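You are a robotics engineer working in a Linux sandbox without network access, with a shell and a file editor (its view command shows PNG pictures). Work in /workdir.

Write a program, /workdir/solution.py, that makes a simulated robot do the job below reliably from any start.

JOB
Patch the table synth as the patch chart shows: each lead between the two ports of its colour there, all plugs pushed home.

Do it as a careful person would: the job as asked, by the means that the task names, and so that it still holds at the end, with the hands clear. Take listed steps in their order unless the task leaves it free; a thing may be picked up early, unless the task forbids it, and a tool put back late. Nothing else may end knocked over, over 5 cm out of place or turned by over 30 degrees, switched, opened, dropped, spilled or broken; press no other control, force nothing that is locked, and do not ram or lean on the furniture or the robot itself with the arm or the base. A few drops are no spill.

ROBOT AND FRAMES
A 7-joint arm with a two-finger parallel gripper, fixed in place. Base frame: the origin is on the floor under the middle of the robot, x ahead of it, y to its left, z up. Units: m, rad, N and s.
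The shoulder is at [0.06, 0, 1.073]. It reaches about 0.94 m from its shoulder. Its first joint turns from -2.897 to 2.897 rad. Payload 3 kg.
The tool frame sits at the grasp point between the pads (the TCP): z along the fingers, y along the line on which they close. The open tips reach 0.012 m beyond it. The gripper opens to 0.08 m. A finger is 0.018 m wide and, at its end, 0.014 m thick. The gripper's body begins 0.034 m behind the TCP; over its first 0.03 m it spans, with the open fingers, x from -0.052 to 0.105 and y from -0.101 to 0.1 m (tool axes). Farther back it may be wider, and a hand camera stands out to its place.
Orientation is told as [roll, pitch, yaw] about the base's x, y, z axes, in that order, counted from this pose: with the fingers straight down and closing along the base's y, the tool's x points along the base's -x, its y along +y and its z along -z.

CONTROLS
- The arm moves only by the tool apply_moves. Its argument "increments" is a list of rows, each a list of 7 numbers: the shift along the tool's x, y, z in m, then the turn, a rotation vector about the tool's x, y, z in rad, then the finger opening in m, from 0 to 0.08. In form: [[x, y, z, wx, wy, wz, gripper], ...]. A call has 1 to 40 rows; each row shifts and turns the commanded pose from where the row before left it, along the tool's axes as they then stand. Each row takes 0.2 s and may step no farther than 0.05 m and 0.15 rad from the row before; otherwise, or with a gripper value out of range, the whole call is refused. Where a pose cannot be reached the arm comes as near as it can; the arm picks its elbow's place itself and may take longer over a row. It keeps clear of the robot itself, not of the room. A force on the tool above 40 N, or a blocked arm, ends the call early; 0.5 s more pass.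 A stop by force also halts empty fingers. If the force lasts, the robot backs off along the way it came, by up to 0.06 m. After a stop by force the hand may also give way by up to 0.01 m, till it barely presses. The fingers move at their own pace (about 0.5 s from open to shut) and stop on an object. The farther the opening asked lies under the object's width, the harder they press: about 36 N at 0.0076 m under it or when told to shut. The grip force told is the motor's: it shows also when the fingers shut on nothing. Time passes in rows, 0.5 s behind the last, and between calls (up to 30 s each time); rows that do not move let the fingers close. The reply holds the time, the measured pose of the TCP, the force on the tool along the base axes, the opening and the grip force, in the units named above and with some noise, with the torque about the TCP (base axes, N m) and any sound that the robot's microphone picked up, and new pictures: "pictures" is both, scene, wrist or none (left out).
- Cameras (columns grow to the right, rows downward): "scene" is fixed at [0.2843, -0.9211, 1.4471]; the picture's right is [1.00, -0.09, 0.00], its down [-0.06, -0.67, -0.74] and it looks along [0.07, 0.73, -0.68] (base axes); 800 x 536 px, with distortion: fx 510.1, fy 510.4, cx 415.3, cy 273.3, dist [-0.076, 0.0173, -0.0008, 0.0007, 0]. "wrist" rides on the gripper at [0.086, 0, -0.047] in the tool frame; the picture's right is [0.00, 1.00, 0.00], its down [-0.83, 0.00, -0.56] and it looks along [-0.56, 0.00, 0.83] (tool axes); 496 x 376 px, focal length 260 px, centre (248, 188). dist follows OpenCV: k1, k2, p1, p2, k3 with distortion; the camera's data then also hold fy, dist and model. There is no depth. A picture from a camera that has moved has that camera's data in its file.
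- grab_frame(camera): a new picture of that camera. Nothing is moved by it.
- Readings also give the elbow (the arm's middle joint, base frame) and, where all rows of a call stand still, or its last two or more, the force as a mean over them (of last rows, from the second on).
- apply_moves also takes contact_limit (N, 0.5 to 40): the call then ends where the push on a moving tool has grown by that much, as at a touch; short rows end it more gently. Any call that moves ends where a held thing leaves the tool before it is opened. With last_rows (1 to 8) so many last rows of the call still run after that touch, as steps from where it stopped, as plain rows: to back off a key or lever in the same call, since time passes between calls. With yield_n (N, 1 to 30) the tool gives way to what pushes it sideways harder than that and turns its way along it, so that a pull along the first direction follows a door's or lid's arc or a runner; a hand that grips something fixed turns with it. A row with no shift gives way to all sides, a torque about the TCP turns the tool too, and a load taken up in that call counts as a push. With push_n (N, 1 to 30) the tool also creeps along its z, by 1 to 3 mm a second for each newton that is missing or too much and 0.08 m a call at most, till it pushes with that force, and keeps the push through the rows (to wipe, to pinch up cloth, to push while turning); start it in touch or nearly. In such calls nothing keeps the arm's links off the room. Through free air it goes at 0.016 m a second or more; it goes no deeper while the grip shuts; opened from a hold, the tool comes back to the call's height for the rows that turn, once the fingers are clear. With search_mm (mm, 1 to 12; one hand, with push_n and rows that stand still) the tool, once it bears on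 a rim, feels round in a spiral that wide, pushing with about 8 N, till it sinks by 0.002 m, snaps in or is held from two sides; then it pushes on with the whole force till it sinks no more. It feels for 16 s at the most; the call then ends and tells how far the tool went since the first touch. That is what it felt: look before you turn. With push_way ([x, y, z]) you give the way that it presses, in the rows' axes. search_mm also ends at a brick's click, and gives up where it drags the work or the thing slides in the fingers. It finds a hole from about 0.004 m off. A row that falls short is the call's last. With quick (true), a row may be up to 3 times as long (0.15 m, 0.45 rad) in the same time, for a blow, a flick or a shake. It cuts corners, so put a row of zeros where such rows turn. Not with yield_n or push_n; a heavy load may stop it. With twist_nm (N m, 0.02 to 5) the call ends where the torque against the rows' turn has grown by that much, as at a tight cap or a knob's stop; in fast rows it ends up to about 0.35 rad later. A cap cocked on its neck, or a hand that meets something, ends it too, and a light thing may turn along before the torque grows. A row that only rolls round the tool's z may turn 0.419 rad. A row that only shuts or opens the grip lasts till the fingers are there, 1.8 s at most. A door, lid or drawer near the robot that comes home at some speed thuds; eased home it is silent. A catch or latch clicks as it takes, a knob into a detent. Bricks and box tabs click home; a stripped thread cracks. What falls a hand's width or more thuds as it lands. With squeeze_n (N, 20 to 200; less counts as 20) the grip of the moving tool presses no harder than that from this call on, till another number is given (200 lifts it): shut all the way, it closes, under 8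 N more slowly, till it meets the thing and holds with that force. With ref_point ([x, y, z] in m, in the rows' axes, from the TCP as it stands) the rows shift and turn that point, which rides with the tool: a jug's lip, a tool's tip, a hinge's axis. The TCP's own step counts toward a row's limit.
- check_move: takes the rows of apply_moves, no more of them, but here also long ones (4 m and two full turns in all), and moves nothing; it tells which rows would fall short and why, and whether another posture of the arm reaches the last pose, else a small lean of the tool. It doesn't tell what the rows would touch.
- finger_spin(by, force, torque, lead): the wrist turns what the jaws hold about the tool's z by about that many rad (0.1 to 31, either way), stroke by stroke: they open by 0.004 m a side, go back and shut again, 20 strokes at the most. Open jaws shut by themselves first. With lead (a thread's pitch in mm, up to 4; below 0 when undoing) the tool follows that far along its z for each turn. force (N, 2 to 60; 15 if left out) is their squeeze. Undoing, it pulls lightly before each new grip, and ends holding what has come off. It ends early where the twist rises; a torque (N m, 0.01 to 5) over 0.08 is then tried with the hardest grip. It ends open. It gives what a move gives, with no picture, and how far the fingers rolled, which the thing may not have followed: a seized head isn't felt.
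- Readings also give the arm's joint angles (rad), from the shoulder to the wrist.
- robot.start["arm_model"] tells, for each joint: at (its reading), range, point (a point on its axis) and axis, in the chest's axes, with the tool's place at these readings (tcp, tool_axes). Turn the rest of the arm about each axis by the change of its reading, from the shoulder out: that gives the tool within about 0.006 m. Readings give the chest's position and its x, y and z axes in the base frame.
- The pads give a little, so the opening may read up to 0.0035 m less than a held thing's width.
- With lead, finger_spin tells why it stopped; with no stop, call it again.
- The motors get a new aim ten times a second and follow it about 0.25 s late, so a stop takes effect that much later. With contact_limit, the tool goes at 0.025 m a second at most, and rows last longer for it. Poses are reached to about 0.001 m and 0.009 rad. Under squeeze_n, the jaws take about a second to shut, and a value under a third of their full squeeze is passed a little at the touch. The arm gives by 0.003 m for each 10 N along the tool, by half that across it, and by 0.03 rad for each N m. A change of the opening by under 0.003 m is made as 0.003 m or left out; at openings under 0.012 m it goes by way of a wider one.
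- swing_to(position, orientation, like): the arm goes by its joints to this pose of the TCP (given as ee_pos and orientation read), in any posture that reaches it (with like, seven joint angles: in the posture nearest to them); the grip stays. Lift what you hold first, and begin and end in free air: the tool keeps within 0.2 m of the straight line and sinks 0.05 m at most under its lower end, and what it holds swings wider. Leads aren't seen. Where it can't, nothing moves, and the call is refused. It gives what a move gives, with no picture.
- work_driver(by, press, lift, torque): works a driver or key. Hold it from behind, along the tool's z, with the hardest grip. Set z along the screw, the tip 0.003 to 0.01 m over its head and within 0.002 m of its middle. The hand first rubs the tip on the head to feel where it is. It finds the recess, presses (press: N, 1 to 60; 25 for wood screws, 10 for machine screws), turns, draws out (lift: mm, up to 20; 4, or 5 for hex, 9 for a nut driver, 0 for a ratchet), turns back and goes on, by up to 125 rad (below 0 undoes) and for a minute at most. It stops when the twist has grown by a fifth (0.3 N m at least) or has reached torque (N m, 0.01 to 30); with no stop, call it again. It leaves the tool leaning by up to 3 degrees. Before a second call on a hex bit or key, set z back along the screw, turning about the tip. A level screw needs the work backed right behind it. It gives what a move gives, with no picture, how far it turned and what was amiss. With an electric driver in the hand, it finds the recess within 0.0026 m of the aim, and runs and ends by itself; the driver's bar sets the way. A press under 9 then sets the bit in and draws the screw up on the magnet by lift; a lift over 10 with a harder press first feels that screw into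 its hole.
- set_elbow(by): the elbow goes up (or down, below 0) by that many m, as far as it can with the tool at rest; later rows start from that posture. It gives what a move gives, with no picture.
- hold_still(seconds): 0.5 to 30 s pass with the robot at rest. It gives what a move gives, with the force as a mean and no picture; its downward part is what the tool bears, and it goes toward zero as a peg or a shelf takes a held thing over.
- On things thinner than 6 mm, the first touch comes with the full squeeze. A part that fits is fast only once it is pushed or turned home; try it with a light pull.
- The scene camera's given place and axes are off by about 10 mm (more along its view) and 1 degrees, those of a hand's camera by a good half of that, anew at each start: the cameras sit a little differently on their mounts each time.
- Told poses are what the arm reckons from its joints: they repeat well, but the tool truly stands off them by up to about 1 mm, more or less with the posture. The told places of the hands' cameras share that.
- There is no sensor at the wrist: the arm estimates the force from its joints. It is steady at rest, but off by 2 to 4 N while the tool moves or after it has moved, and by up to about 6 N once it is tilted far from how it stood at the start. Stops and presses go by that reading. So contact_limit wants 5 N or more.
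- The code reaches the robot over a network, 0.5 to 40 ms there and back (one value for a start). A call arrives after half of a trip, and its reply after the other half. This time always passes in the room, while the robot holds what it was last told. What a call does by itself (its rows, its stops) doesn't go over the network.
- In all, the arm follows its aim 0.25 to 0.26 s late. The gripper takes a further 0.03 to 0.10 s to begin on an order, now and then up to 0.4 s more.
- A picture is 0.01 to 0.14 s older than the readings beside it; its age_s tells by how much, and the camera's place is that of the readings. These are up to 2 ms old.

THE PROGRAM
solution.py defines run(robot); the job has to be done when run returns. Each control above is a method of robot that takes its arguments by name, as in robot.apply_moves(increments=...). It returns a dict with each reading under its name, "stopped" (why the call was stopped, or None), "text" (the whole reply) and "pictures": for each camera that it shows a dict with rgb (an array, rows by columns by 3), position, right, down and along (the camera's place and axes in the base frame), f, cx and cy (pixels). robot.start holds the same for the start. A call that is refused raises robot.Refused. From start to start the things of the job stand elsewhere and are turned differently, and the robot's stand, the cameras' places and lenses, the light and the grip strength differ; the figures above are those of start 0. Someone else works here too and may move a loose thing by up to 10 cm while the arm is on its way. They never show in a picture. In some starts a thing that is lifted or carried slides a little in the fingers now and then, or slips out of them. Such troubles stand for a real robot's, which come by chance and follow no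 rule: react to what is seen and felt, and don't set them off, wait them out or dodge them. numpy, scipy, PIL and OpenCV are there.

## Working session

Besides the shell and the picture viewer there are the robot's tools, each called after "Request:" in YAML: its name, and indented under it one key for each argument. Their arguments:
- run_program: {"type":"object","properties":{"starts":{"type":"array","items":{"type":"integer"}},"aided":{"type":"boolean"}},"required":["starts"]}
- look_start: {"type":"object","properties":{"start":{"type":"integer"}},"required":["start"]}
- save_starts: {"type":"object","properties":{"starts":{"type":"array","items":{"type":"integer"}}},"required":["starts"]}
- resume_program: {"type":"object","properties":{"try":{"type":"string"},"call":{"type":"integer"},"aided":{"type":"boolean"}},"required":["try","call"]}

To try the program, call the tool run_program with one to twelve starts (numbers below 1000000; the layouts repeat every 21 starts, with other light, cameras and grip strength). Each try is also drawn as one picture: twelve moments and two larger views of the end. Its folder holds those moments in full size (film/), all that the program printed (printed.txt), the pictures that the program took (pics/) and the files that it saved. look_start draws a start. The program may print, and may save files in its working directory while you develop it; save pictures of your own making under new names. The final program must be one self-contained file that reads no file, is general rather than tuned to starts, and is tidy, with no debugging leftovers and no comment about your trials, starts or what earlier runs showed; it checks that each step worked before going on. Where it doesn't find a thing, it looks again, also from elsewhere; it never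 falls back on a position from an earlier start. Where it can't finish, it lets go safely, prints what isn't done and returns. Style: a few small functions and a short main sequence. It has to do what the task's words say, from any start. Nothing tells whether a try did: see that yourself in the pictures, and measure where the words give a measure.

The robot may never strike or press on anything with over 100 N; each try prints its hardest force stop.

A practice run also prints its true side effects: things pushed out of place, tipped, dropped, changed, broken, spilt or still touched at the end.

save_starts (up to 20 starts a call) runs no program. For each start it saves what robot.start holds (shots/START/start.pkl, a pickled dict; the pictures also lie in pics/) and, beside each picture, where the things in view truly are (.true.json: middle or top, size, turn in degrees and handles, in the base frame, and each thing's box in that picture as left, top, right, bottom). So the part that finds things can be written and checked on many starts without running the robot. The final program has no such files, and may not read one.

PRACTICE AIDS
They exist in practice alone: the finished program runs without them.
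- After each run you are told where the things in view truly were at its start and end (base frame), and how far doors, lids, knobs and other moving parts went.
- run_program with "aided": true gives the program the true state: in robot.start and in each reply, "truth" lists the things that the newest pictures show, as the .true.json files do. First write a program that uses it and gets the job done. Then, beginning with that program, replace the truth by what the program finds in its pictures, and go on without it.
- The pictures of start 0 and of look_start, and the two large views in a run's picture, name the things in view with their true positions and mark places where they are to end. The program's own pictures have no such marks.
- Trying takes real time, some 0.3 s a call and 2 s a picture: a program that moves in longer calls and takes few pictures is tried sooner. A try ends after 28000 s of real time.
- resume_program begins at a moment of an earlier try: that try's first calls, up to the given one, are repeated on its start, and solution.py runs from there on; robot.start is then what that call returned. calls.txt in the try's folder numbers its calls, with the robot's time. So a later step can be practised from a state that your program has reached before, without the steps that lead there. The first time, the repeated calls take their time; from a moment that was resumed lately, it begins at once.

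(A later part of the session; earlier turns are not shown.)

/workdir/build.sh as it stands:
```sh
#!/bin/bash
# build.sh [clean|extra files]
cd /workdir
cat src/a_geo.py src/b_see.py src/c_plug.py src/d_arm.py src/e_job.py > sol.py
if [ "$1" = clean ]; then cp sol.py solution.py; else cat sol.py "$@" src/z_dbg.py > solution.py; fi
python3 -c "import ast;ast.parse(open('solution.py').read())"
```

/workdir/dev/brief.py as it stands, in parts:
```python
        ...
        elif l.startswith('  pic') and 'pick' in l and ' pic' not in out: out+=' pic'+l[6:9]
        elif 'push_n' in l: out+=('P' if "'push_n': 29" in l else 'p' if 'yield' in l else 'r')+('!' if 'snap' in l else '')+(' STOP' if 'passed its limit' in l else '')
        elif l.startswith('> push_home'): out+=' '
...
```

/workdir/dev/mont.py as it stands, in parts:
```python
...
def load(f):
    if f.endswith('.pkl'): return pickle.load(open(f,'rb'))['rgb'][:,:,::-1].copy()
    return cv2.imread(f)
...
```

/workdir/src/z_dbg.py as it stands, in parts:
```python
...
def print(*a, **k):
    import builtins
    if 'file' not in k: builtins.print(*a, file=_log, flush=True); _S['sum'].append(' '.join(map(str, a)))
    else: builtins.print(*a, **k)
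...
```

```bash
cd /workdir; for s in 0 9 14 17; do echo == $s; cat runs/043_start$s/summary.txt | cut -c1-120; grep -A9 "> retake" runs/043_start$s/log.txt | grep -v "come_free\|patch_plug\|pick\|locate\|^--\|reach" | sed "s/ q \[.*//; s/'yield_n': 3/y/; s/'push_n': //" | cut -c1-135; done
```

```text
== 0
white a plug slipped out at its port
white a plug slipped out at its port
purple a plug slipped out at its port
purple a plug slipped out at its port
blue a plug slipped out at its port
blue a plug slipped out at its port
Not done: red at column 1, row 1; red at column 2, row 1; orange at column 2, row 3; orange at column 4, row 1; yellow a
> retake [[4, 2]] call 78 t 194.0
> push_home [[4, 2], [0.    0.    0.056]] call 81 t 210.8
   82 {14.0, y} [0.384, -0.2774, 0.8177] [-0.002, 0.002, -0.239] F [2.0, 1.6, 12.7] 0.0137  None
   83 {14.0, y} [0.384, -0.2774, 0.8176] [-0.002, 0.002, -0.239] F [1.9, 1.4, 12.9] 0.0137  None
   84 {14.0} [0.3878, -0.2781, 0.8114] [0.002, 0.075, -0.228] F [4.0, 3.5, 6.9] 0.0137  None
   85 {25.9, y} [0.3877, -0.278, 0.8084] [0.0, 0.075, -0.228] F [0.2, 6.5, 24.7] 0.0137  None
   86 {29.0, y} [0.3874, -0.2777, 0.7988] [-0.003, 0.073, -0.228] F [1.1, 1.9, 18.9] 0.0137 snap None
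   87 {} [0.3873, -0.2776, 0.7988] [0.0, 0.072, -0.228] F [2.2, 0.7, 13.9] 0.0137  None
< retake True cpu 0.1
> retake [[5, 0]] call 147 t 356.2
> push_home [[5, 0], [0.    0.    0.056]] call 150 t 374.9
   151 {14.0, y} [0.482, -0.3182, 0.8122] [-0.002, -0.003, 0.745] F [-0.5, 2.6, 12.2] 0.0139  None
   152 {29.0, y} [0.483, -0.3177, 0.8] [-0.002, 0.003, 0.747] F [-3.6, 4.9, 23.2] 0.0139 snap None
   153 {} [0.4829, -0.3176, 0.8] [-0.004, 0.003, 0.747] F [0.5, 1.2, 15.5] 0.0139  None
< retake True cpu 0.0
> retake [[4, 1]] call 218 t 538.6
> push_home [[4, 1], [0.    0.    0.056]] call 221 t 551.9
   222 {14.0, y} [0.4318, -0.2738, 0.8145] [-0.003, -0.002, -1.854] F [-0.6, 3.2, 11.1] 0.013  None
   223 {14.0, y} [0.4318, -0.2738, 0.8144] [-0.005, 0.0, -1.854] F [-1.4, 3.4, 14.6] 0.013  None
   224 {14.0} [0.4309, -0.2748, 0.8142] [0.004, 0.08, -1.852] F [0.2, 9.4, 12.9] 0.013  None
   225 {14.0, y} [0.4307, -0.2748, 0.8142] [0.007, 0.082, -1.854] F [-0.6, 3.8, 13.8] 0.013  None
   226 {14.0} [0.4317, -0.2719, 0.8134] [0.005, -0.086, -1.855] F [-2.1, -7.1, 12.6] 0.013  None
   227 {29.0, y} [0.4315, -0.2723, 0.8028] [0.007, -0.082, -1.857] F [-1.2, -0.8, 17.5] 0.013 snap None
   228 {24.0, y} [0.4314, -0.2723, 0.8028] [0.009, -0.08, -1.857] F [-1.0, -0.2, 25.3] 0.013  None
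   229 {} [0.4314, -0.2723, 0.8028] [0.005, -0.08, -1.857] F [1.6, -1.9, 14.4] 0.013  None
> retake [[0, 1]] call 292 t 712.8
> push_home [[0, 1], [0.    0.    0.056]] call 295 t 727.1
   296 {14.0, y} [0.4175, -0.0825, 0.8168] [0.004, -0.002, 0.435] F [-1.7, 1.1, 12.4] 0.0137  None
   297 {14.0} [0.4174, -0.0825, 0.8169] [0.002, 0.078, 0.423] F [-11.0, -4.5, 15.2] 0.0137  None
   298 {14.0, y} [0.417, -0.0825, 0.816] [0.0, 0.073, 0.431] F [-1.2, 1.0, 12.9] 0.0137  None
   299 {14.0} [0.4141, -0.0842, 0.8097] [0.004, -0.075, 0.437] F [6.5, 4.5, 12.1] 0.0137  None
   300 {29.0, y} [0.4145, -0.0838, 0.8006] [0.002, -0.078, 0.438] F [2.1, 0.1, 16.1] 0.0137  None
   301 {29.0, y} [0.4149, -0.0838, 0.7975] [0.001, -0.078, 0.431] F [2.5, 1.8, 28.1] 0.0137 snap None
   302 {} [0.4149, -0.0839, 0.7975] [0.003, -0.079, 0.433] F [5.0, 3.2, 14.2] 0.0137  None
> retake [[4, 0]] call 366 t 900.0
> push_home [[4, 0], [0.    0.    0.056]] call 369 t 915.8
   370 {14.0, y} [0.4795, -0.2708, 0.8111] [0.0, -0.002, 0.23] F [-1.1, 2.7, 11.6] 0.0137  None
   371 {29.0, y} [0.4795, -0.2706, 0.8005] [-0.005, -0.005, 0.23] F [-3.9, 3.2, 27.6] 0.0137 snap None
   372 {} [0.4795, -0.2705, 0.8005] [-0.005, -0.005, 0.23] F [-1.0, 1.1, 17.5] 0.0137  None
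< retake True cpu 0.1
> retake [[2, 1]] call 435 t 1076.0
> push_home [[2, 1], [0.    0.    0.056]] call 438 t 1085.2
   439 {14.0, y} [0.4247, -0.1793, 0.8142] [-0.007, 0.005, -1.613] F [-1.1, 2.4, 8.5] 0.0128  None
   440 {14.0, y} [0.4249, -0.1795, 0.8096] [-0.009, 0.007, -1.614] F [-1.5, 2.6, 7.8] 0.0128  None
   441 {26.8, y} [0.4249, -0.1798, 0.8069] [-0.002, 0.005, -1.615] F [-2.2, 2.8, 25.6] 0.0128 snap None
   442 {} [0.4248, -0.1798, 0.8069] [0.0, 0.003, -1.615] F [0.8, 1.4, 14.9] 0.0128  None
< retake True cpu 0.1
> check_ports [] call 445 t 1101.5
  pic 095_check_ports
== 9
purple a plug slipped out at its port
purple a plug slipped out at its port
white a plug slipped out at its port
white a plug slipped out at its port
white a plug slipped out at its port
blue a plug slipped out at its port
blue a plug slipped out at its port
Not done: red at column 1, row 1; red at column 2, row 1; orange at column 2, row 3; orange at column 4, row 1; yellow a
> retake [[4, 1]] call 83 t 203.0
   85 {'contact_limit': 8} [0.5356, 0.0538, 0.8204] [-0.004, -0.002, -0.016] F [-0.1, -0.4, 5.7] 0.0296  None
> push_home [[4, 1], [0.    0.    0.056]] call 86 t 219.6
   87 {14.0, y} [0.5368, 0.0539, 0.8169] [0.003, 0.003, -0.016] F [-1.3, -0.8, 11.8] 0.0137  None
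   88 {14.0, y} [0.5371, 0.0538, 0.8151] [-0.003, 0.007, -0.018] F [1.4, -0.5, 12.7] 0.0137  None
   89 {29.0, y} [0.5384, 0.0536, 0.8047] [-0.002, 0.007, -0.018] F [3.4, 0.3, 16.8] 0.0137  None
   90 {29.0, y} [0.5387, 0.0534, 0.8] [-0.003, 0.009, -0.018] F [-0.7, 0.2, 28.5] 0.0137 snap None
   91 {} [0.5387, 0.0534, 0.8] [-0.003, 0.009, -0.019] F [2.0, 0.5, 19.4] 0.0137  None
< retake True cpu 0.1
> retake [[0, 1]] call 152 t 369.6
> push_home [[0, 1], [0.    0.    0.056]] call 155 t 387.0
   156 {14.0, y} [0.55, 0.2454, 0.8119] [-0.002, 0.0, 0.468] F [-1.5, -0.6, 9.0] 0.0138  None
   157 {28.0, y} [0.5507, 0.2457, 0.8004] [-0.002, -0.002, 0.468] F [0.2, 0.7, 14.3] 0.0138 snap None
   158 {24.0, y} [0.5505, 0.2454, 0.7994] [0.0, -0.002, 0.468] F [-1.1, -0.2, 22.6] 0.0138  None
   159 {} [0.5504, 0.2453, 0.7994] [0.0, -0.004, 0.468] F [1.6, 1.5, 15.4] 0.0138  None
< retake True cpu 0.1
> retake [[4, 2]] call 222 t 564.0
> push_home [[4, 2], [0.    0.    0.056]] call 225 t 572.2
   226 {14.0, y} [0.486, 0.0573, 0.816] [0.004, -0.002, -0.691] F [-2.1, 1.1, 12.2] 0.0127  None
   227 {14.0, y} [0.486, 0.0574, 0.8145] [-0.002, -0.002, -0.691] F [-2.5, 2.0, 11.4] 0.0127  None
   228 {29.0, y} [0.4857, 0.0574, 0.807] [0.0, -0.007, -0.691] F [-3.2, 1.1, 26.6] 0.0129 snap None
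   229 {} [0.4857, 0.0573, 0.8069] [0.002, -0.005, -0.691] F [-0.2, 1.0, 17.2] 0.0129  None
< retake True cpu 0.0
> retake [[5, 0]] call 292 t 718.3
> push_home [[5, 0], [0.    0.    0.056]] call 295 t 741.5
! push_home: a plug slipped out at its port
! retake: a plug slipped out at its port
white a plug slipped out at its port
> recover [white] call 299 t 753.2
> put_down [white] call 299 t 753.2
> retake [[5, 0]] call 315 t 786.9
> push_home [[5, 0], [0.    0.    0.056]] call 318 t 807.6
   319 {14.0, y} [0.5784, 0.0019, 0.817] [0.002, -0.005, 1.34] F [-4.1, 1.2, 13.4] 0.0137  None
   320 {14.0} [0.5784, 0.0017, 0.817] [0.002, 0.067, 1.339] F [-4.2, -8.8, 13.7] 0.0137  None
   321 {14.0, y} [0.5782, 0.0016, 0.8168] [-0.002, 0.066, 1.338] F [-0.7, -0.3, 12.2] 0.0137  None
   322 {14.0} [0.5774, -0.0018, 0.8098] [0.005, -0.077, 1.349] F [0.0, 5.2, 13.6] 0.0137  None
   323 {29.0, y} [0.5772, -0.0011, 0.8013] [0.0, -0.082, 1.35] F [0.8, 1.8, 18.2] 0.0137  None
   324 {29.0, y} [0.5772, -0.0009, 0.7972] [0.0, -0.082, 1.35] F [-2.7, 2.4, 29.7] 0.0137 snap None
   325 {} [0.5771, -0.0008, 0.7972] [-0.002, -0.08, 1.346] F [0.2, 3.8, 19.1] 0.0137  None
> retake [[4, 0]] call 388 t 974.1
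> push_home [[4, 0], [0.    0.    0.056]] call 391 t 991.9
   392 {14.0, y} [0.5824, 0.0501, 0.8118] [0.002, 0.0, 1.15] F [-4.2, 1.0, 10.6] 0.0137  None
   393 {29.0, y} [0.5825, 0.0504, 0.8002] [0.0, 0.002, 1.15] F [-3.1, 1.5, 19.6] 0.0137 snap None
   394 {} [0.5825, 0.0504, 0.8002] [0.003, 0.002, 1.15] F [-1.0, 1.6, 11.9] 0.0137  None
< retake True cpu 0.1
> retake [[2, 1]] call 457 t 1134.7
> push_home [[2, 1], [0.    0.    0.056]] call 460 t 1147.0
   461 {14.0, y} [0.5422, 0.1493, 0.8147] [0.004, -0.004, -0.85] F [-2.8, 0.2, 10.3] 0.0131  None
   462 {29.0, y} [0.5421, 0.1489, 0.8037] [0.008, -0.007, -0.85] F [-4.3, -1.2, 25.7] 0.0131 snap None
   463 {} [0.5418, 0.1487, 0.8037] [0.009, -0.009, -0.848] F [-3.0, -1.8, 18.6] 0.013  None
< retake True cpu 0.1
> check_ports [] call 466 t 1162.8
  pic 102_check_ports
  pic 103_check_ports
== 14
white a plug slipped out at its port
white a plug slipped out at its port
white a plug slipped out at its port
purple a plug slipped out at its port
purple a plug slipped out at its port
green a plug slipped out at its port
green a plug slipped out at its port
Not done: red at column 1, row 1; red at column 2, row 1; orange at column 2, row 3; orange at column 4, row 1; yellow a
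> retake [[4, 2]] call 82 t 212.4
   85 {'squeeze_n': 200} [0.3859, -0.283, 0.8192] [0.0, -0.007, -0.005] F [-1.0, 1.7, 5.4] 0.0138  None
> push_home [[4, 2], [0.    0.    0.056]] call 85 t 220.0
   86 {14.0, y} [0.3853, -0.283, 0.8149] [0.004, -0.005, 0.003] F [-5.0, 2.2, 11.7] 0.0138  None
   87 {29.0, y} [0.385, -0.2826, 0.8064] [0.002, -0.009, 0.003] F [-4.0, -1.1, 18.6] 0.0138  None
   88 {29.0, y} [0.385, -0.2826, 0.8001] [0.002, -0.01, 0.003] F [-4.9, 3.2, 27.1] 0.0138 snap None
   89 {} [0.385, -0.2826, 0.8] [0.0, -0.012, 0.004] F [-2.9, 1.0, 17.9] 0.0138  None
< retake True cpu 0.1
> retake [[5, 0]] call 152 t 370.6
   154 {'contact_limit': 8} [0.4843, -0.3263, 0.8185] [0.002, 0.007, 0.277] F [1.4, -0.1, 5.7] 0.0297  None
   155 {'squeeze_n': 200} [0.4845, -0.3285, 0.8191] [0.005, 0.0, 0.278] F [1.0, -5.3, 5.5] 0.0159  None
> push_home [[5, 0], [0.    0.    0.056]] call 155 t 392.9
   156 {} [0.4842, -0.3284, 0.8194] [0.005, -0.002, 0.278] F [2.0, -6.7, 4.3] 0.0159  None
! push_home: a plug slipped out at its port
! retake: a plug slipped out at its port
white a plug slipped out at its port
> retake [[5, 0]] call 175 t 438.2
> push_home [[5, 0], [0.    0.    0.056]] call 178 t 453.3
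   179 {14.0, y} [0.4829, -0.3275, 0.8127] [0.002, 0.0, -1.246] F [-0.1, 0.6, 9.1] 0.0138  None
   180 {28.1, y} [0.4828, -0.3272, 0.807] [0.007, -0.012, -1.246] F [0.3, -0.8, 18.0] 0.0138  None
   181 {29.0, y} [0.4829, -0.3268, 0.7997] [0.007, -0.012, -1.246] F [-2.3, 0.2, 27.2] 0.0138 snap None
   182 {} [0.4829, -0.3268, 0.7997] [0.005, -0.011, -1.247] F [-0.4, 1.7, 19.6] 0.0138  None
< retake True cpu 0.0
> retake [[4, 1]] call 249 t 618.4
> push_home [[4, 1], [0.    0.    0.056]] call 252 t 630.8
   253 {14.0, y} [0.4341, -0.2804, 0.8149] [0.002, 0.0, -1.592] F [-1.2, 1.0, 12.8] 0.0131  None
   254 {29.0, y} [0.4334, -0.2797, 0.8067] [0.007, -0.009, -1.591] F [-1.8, -1.3, 18.0] 0.0131  None
   255 {29.0, y} [0.4337, -0.2802, 0.8027] [-0.003, -0.005, -1.592] F [-1.7, -0.5, 29.6] 0.0131 snap None
   256 {} [0.4337, -0.2801, 0.8027] [-0.006, -0.007, -1.593] F [1.6, -2.4, 14.3] 0.0131  None
< retake True cpu 0.1
> retake [[0, 1]] call 321 t 799.1
> push_home [[0, 1], [0.    0.    0.056]] call 324 t 807.1
   325 {14.0, y} [0.4261, -0.0895, 0.8117] [0.002, -0.003, 0.569] F [-1.4, 2.2, 7.9] 0.0136  None
   326 {26.9, y} [0.4256, -0.0892, 0.8036] [-0.004, -0.011, 0.569] F [0.4, 2.9, 17.3] 0.0136  None
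   327 {29.0, y} [0.4258, -0.0895, 0.7992] [0.003, -0.011, 0.569] F [-2.7, -0.2, 27.8] 0.0136 snap None
   328 {} [0.4256, -0.0896, 0.7992] [0.005, -0.014, 0.571] F [1.5, 1.2, 15.9] 0.0136  None
< retake True cpu 0.1
> retake [[3, 1]] call 394 t 978.5
> push_home [[3, 1], [0.    0.    0.056]] call 397 t 995.6
   398 {14.0, y} [0.432, -0.2327, 0.8139] [0.003, -0.007, 0.654] F [-3.5, 3.2, 10.0] 0.0138  None
   399 {29.0, y} [0.4315, -0.2333, 0.7999] [0.006, -0.007, 0.653] F [-4.4, -1.5, 16.0] 0.0138 snap None
   400 {24.0, y} [0.4314, -0.2333, 0.7999] [0.002, -0.011, 0.654] F [-1.6, -0.6, 23.2] 0.0138  None
   401 {} [0.4312, -0.2332, 0.7999] [0.0, -0.01, 0.653] F [3.0, -2.0, 13.3] 0.0138  None
< retake True cpu 0.1
> retake [[5, 1]] call 463 t 1145.5
> push_home [[5, 1], [0.    0.    0.056]] call 466 t 1153.3
   467 {14.0, y} [0.4352, -0.3296, 0.8164] [-0.002, -0.002, -0.771] F [-0.7, 1.5, 12.2] 0.0131  None
   468 {14.0, y} [0.4354, -0.3297, 0.8159] [-0.002, -0.003, -0.771] F [-0.2, 1.6, 13.6] 0.0131  None
   469 {14.0} [0.4357, -0.3303, 0.8158] [-0.002, 0.08, -0.771] F [-7.4, 10.6, 15.3] 0.0131  None
   470 {14.0, y} [0.4358, -0.3302, 0.8157] [-0.003, 0.079, -0.77] F [-0.6, 3.3, 12.2] 0.0131  None
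   471 {14.0} [0.4338, -0.328, 0.8146] [0.0, -0.082, -0.772] F [6.0, -3.1, 13.0] 0.0131  None
   472 {29.0, y} [0.434, -0.3284, 0.8045] [0.0, -0.084, -0.772] F [2.8, -1.5, 23.8] 0.0131 snap None
   473 {} [0.434, -0.3283, 0.8045] [-0.002, -0.085, -0.77] F [5.1, -1.1, 16.6] 0.0131  None
== 17
purple a plug slipped out at its port
purple a plug slipped out at its port
white a plug slipped out at its port
white a plug slipped out at its port
blue a plug slipped out at its port
blue a plug slipped out at its port
Not done: red at column 1, row 1; red at column 2, row 1; orange at column 2, row 3; orange at column 4, row 1; yellow a
> retake [[4, 1]] call 80 t 196.0
   82 {'contact_limit': 8} [0.4387, -0.223, 0.8223] [0.002, 0.002, -1.035] F [0.0, -0.6, 8.0] 0.0296  None
   83 {'squeeze_n': 200} [0.4387, -0.2234, 0.8222] [0.003, 0.0, -1.037] F [-0.5, -1.9, 8.0] 0.0129  None
> push_home [[4, 1], [0.    0.    0.056]] call 83 t 210.6
   84 {14.0, y} [0.4387, -0.2235, 0.8221] [0.003, 0.002, -1.037] F [-2.3, 0.5, 13.7] 0.0129  None
   85 {14.0} [0.4403, -0.2258, 0.8179] [-0.002, 0.077, -1.031] F [0.7, -0.6, 7.1] 0.0129  None
   86 {14.0, y} [0.4406, -0.2263, 0.8172] [-0.002, 0.082, -1.032] F [-1.7, 0.3, 14.6] 0.0129  None
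   87 {14.0} [0.44, -0.2257, 0.818] [0.01, -0.077, -1.04] F [7.1, -15.8, 15.5] 0.0132  None
   88 {14.0, y} [0.4406, -0.2262, 0.8169] [0.007, -0.072, -1.039] F [0.5, -0.9, 13.2] 0.0131  None
   89 {14.0, y} [0.4407, -0.2264, 0.8157] [0.007, -0.066, -1.04] F [0.7, -0.5, 13.2] 0.0131  None
> retake [[0, 1]] call 154 t 382.8
   157 {'squeeze_n': 200} [0.4506, -0.032, 0.8199] [0.0, 0.005, 0.59] F [1.9, -7.8, 3.5] 0.0146  None
> push_home [[0, 1], [0.    0.    0.056]] call 157 t 395.4
   158 {14.0, y} [0.4511, -0.0326, 0.8182] [0.003, 0.003, 0.592] F [-0.8, -3.1, 12.8] 0.0147  None
   159 {14.0, y} [0.4511, -0.0324, 0.8176] [0.003, 0.003, 0.592] F [-0.5, -3.7, 13.0] 0.0147  None
   160 {14.0} [0.4522, -0.031, 0.8168] [0.005, 0.079, 0.594] F [-5.9, -4.4, 14.7] 0.0148  None
   161 {14.0, y} [0.4521, -0.0312, 0.8168] [0.0, 0.08, 0.594] F [-3.5, -2.1, 15.2] 0.0148  None
   162 {14.0} [0.4491, -0.0332, 0.8156] [0.0, -0.08, 0.592] F [3.4, 3.1, 13.5] 0.0148  None
   163 {29.0, y} [0.4481, -0.033, 0.8047] [0.0, -0.079, 0.593] F [-3.9, 1.9, 23.4] 0.0146 snap None
   164 {} [0.4478, -0.0329, 0.8046] [0.0, -0.077, 0.592] F [-1.1, 1.2, 16.5] 0.0145  None
> retake [[4, 2]] call 227 t 569.9
> push_home [[4, 2], [0.    0.    0.056]] call 230 t 585.0
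   231 {14.0, y} [0.3899, -0.2179, 0.8195] [-0.002, 0.0, -1.318] F [-0.6, 3.8, 13.8] 0.0127  None
   232 {14.0} [0.3897, -0.2189, 0.8193] [0.002, 0.084, -1.318] F [-3.5, 9.0, 16.8] 0.0127  None
   233 {14.0, y} [0.3895, -0.2189, 0.8192] [0.005, 0.082, -1.318] F [1.7, 1.7, 13.9] 0.0127  None
   234 {14.0} [0.389, -0.2148, 0.8178] [-0.002, -0.083, -1.323] F [1.2, -6.2, 14.4] 0.0127  None
   235 {14.0, y} [0.3889, -0.2148, 0.8178] [-0.002, -0.084, -1.319] F [2.3, -0.4, 12.1] 0.0127  None
   236 {14.0} [0.3899, -0.2193, 0.8172] [-0.003, 0.175, -1.309] F [-3.6, 18.4, 19.9] 0.0128  None
   237 {14.0, y} [0.3898, -0.219, 0.8172] [-0.002, 0.166, -1.312] F [-0.6, 3.3, 12.3] 0.0128  None
   238 {14.0} [0.3886, -0.2145, 0.8154] [0.01, -0.171, -1.33] F [3.3, -20.7, 20.8] 0.0129  None
> retake [[5, 0]] call 300 t 752.8
   302 {'contact_limit': 8} [0.483, -0.2723, 0.8209] [-0.002, 0.002, -1.579] F [-0.1, -1.2, 5.6] 0.0295  None
   303 {'squeeze_n': 200} [0.4828, -0.2719, 0.8203] [-0.003, 0.0, -1.579] F [-2.0, -0.8, 5.4] 0.0137  None
> push_home [[5, 0], [0.    0.    0.056]] call 303 t 761.4
   304 {14.0, y} [0.4829, -0.2722, 0.8193] [0.0, 0.003, -1.579] F [-2.7, 2.0, 13.9] 0.0137  None
   305 {14.0, y} [0.4829, -0.2722, 0.8192] [0.0, 0.002, -1.579] F [-2.5, 2.1, 13.6] 0.0137  None
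   306 {14.0} [0.4825, -0.2754, 0.8137] [0.002, 0.07, -1.578] F [1.3, -2.2, 6.0] 0.0137  None
   307 {25.0, y} [0.4825, -0.2755, 0.8107] [0.002, 0.07, -1.578] F [-1.8, 2.4, 23.3] 0.0137  None
   308 {29.0, y} [0.4824, -0.2753, 0.8011] [0.004, 0.068, -1.578] F [-0.2, 3.7, 18.4] 0.0137 snap None
   309 {} [0.4823, -0.2752, 0.8011] [0.005, 0.066, -1.58] F [1.1, 1.9, 13.0] 0.0137  None
> retake [[4, 0]] call 372 t 934.4
> push_home [[4, 0], [0.    0.    0.056]] call 375 t 947.2
   376 {14.0, y} [0.4862, -0.2257, 0.8141] [-0.007, 0.0, -0.361] F [-2.7, 1.7, 12.4] 0.0129  None
   377 {29.0, y} [0.4871, -0.2256, 0.803] [-0.009, 0.004, -0.362] F [-2.3, 3.2, 22.1] 0.0129 snap None
   378 {} [0.4871, -0.2256, 0.803] [-0.005, 0.003, -0.36] F [-0.2, 2.1, 15.6] 0.0129  None
< retake True cpu 0.0
> retake [[2, 1]] call 438 t 1090.0
> push_home [[2, 1], [0.    0.    0.056]] call 441 t 1102.4
   442 {14.0, y} [0.4443, -0.1259, 0.818] [-0.004, -0.003, -0.494] F [-2.0, 1.1, 13.8] 0.0124  None
   443 {14.0, y} [0.4444, -0.1259, 0.8176] [-0.004, -0.003, -0.494] F [-2.0, 1.6, 13.4] 0.0124  None
   444 {14.0} [0.4457, -0.1268, 0.8173] [-0.003, 0.078, -0.492] F [-9.7, 1.8, 17.0] 0.0123  None
   445 {14.0, y} [0.4456, -0.1268, 0.8173] [-0.002, 0.075, -0.491] F [-3.1, 1.0, 12.8] 0.0123  None
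   446 {14.0} [0.4426, -0.1256, 0.8162] [0.003, -0.085, -0.497] F [5.2, -1.0, 14.3] 0.0124  None
   447 {14.0, y} [0.4427, -0.1256, 0.8162] [0.004, -0.084, -0.497] F [1.1, -0.7, 13.3] 0.0127  None
   448 {14.0} [0.4462, -0.1272, 0.8152] [-0.002, 0.18, -0.494] F [-12.5, 9.4, 20.2] 0.0128  None
   449 {29.0, y} [0.4455, -0.1268, 0.8069] [0.0, 0.167, -0.494] F [-5.7, 2.3, 20.8] 0.0128 snap None
```

```bash
cd /workdir && python3 - <<'E'
import glob,pickle,numpy as np
last=None
for f in sorted(glob.glob('runs/043_start14/*.pkl')):
    p=pickle.load(open(f,'rb'))
    if p['panel']:
        x=np.r_[p['panel'][0][:2],p['panel'][1]]
        if last is None or abs(x-last).max()>0.002: print(f,x.round(4))
        last=x
E
sed -n 1,400p runs/043_start14/log.txt | grep -n "F \[" | head -24 | cut -c1-220; grep -B3 -A6 "call 295" runs/043_start9/log.txt | cut -c1-160
```

```text
runs/043_start14/005_read_chart.pkl [ 0.4307 -0.2088  0.0363]
71:   52 {'contact_limit': 6} [0.3948, -0.2753, 0.837] [-0.004, 0.007, -1.332] F [-0.6, 0.1, 7.0] 0.0129  stopped in row 5: the force on the tool changed by as much as was asked; th
125:   85 {'squeeze_n': 200} [0.3859, -0.283, 0.8192] [0.0, -0.007, -0.005] F [-1.0, 1.7, 5.4] 0.0138  None
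127:   86 {'push_n': 14.0, 'yield_n': 3} [0.3853, -0.283, 0.8149] [0.004, -0.005, 0.003] F [-5.0, 2.2, 11.7] 0.0138  None
128:   87 {'push_n': 29.0, 'yield_n': 3} [0.385, -0.2826, 0.8064] [0.002, -0.009, 0.003] F [-4.0, -1.1, 18.6] 0.0138  None
129:   88 {'push_n': 29.0, 'yield_n': 3} [0.385, -0.2826, 0.8001] [0.002, -0.01, 0.003] F [-4.9, 3.2, 27.1] 0.0138 snap None
130:   89 {} [0.385, -0.2826, 0.8] [0.0, -0.012, 0.004] F [-2.9, 1.0, 17.9] 0.0138  None
150:   106 {'contact_limit': 7} [0.4224, -0.4731, 0.7447] [0.002, 0.351, 2.088] F [1.1, 0.3, 5.7] 0.0228  None
151:   107 {} [0.4224, -0.4731, 0.7447] [0.002, 0.351, 2.088] F [1.5, 0.2, 6.1] 0.0228  None
157:   124 {'contact_limit': 6} [0.4943, -0.3218, 0.837] [0.001, 0.002, -1.536] F [1.1, -1.0, 2.0] 0.0129  stopped in row 5: the force on the tool changed by as much as was asked; th
163:   132 {'contact_limit': 6} [0.4825, -0.321, 0.8261] [0.005, -0.002, -1.536] F [1.1, 0.1, 1.1] 0.0129  stopped in row 7: the force on the tool changed by as much as was asked; th
211:   154 {'contact_limit': 8} [0.4843, -0.3263, 0.8185] [0.002, 0.007, 0.277] F [1.4, -0.1, 5.7] 0.0297  None
212:   155 {'squeeze_n': 200} [0.4845, -0.3285, 0.8191] [0.005, 0.0, 0.278] F [1.0, -5.3, 5.5] 0.0159  None
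214:   156 {} [0.4842, -0.3284, 0.8194] [0.005, -0.002, 0.278] F [2.0, -6.7, 4.3] 0.0159  None
264:   179 {'push_n': 14.0, 'yield_n': 3} [0.4829, -0.3275, 0.8127] [0.002, 0.0, -1.246] F [-0.1, 0.6, 9.1] 0.0138  None
265:   180 {'push_n': 28.1, 'yield_n': 3} [0.4828, -0.3272, 0.807] [0.007, -0.012, -1.246] F [0.3, -0.8, 18.0] 0.0138  None
266:   181 {'push_n': 29.0, 'yield_n': 3} [0.4829, -0.3268, 0.7997] [0.007, -0.012, -1.246] F [-2.3, 0.2, 27.2] 0.0138 snap None
267:   182 {} [0.4829, -0.3268, 0.7997] [0.005, -0.011, -1.247] F [-0.4, 1.7, 19.6] 0.0138  None
287:   200 {'contact_limit': 7} [0.5313, -0.4541, 0.7448] [0.002, 0.353, -1.499] F [0.5, 1.2, 1.4] 0.023  stopped in row 12: the force on the tool changed by as much as was asked; t
297:   219 {'contact_limit': 6} [0.4442, -0.273, 0.8372] [0.002, 0.005, -1.398] F [-0.1, 1.1, 2.2] 0.0129  stopped in row 6: the force on the tool changed by as much as was asked; th
305:   228 {'contact_limit': 6} [0.4325, -0.2745, 0.825] [0.004, -0.021, -1.391] F [-1.2, 1.4, 0.3] 0.0129  stopped in row 8: the force on the tool changed by as much as was asked; th
306:   229 {'push_n': 14.0, 'yield_n': 3} [0.4327, -0.2746, 0.8216] [0.009, -0.026, -1.391] F [-0.9, 2.0, 10.7] 0.0131  None
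351:   253 {'push_n': 14.0, 'yield_n': 3} [0.4341, -0.2804, 0.8149] [0.002, 0.0, -1.592] F [-1.2, 1.0, 12.8] 0.0131  None
352:   254 {'push_n': 29.0, 'yield_n': 3} [0.4334, -0.2797, 0.8067] [0.007, -0.009, -1.591] F [-1.8, -1.3, 18.0] 0.0131  None
353:   255 {'push_n': 29.0, 'yield_n': 3} [0.4337, -0.2802, 0.8027] [-0.003, -0.005, -1.592] F [-1.7, -0.5, 29.6] 0.0131 snap None
< loose_plugs [] cpu 3.3
> patch_plug [white] call 292 t 718.3 q [-0.529, 0.286, 0.031, 1.874, 0.518, 1.264, 0.922]
> retake [[5, 0]] call 292 t 718.3 q [-0.529, 0.286, 0.031, 1.874, 0.518, 1.264, 0.922]
> push_home [[5, 0], [0.    0.    0.056]] call 295 t 741.5 q [-0.187, 0.375, 0.171, 2.33, -0.154, 0.445, 0.431]
> come_free [] call 298 t 746.3 q [-0.208, 0.229, 0.204, 2.34, -0.089, 0.576, 0.387]
! push_home: a plug slipped out at its port
! retake: a plug slipped out at its port
! patch_plug: a plug slipped out at its port
white a plug slipped out at its port
> recover [white] call 299 t 753.2 q [-0.209, -0.044, 0.211, 2.238, 0.009, 0.946, 0.318]
```

```bash
cd /workdir && ./build.sh clean && awk 'length>120' solution.py; cp -r src src_v11; cp solution.py dev/solution_v11_clean.py; wc -l solution.py
```

```text
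1287 solution.py
```

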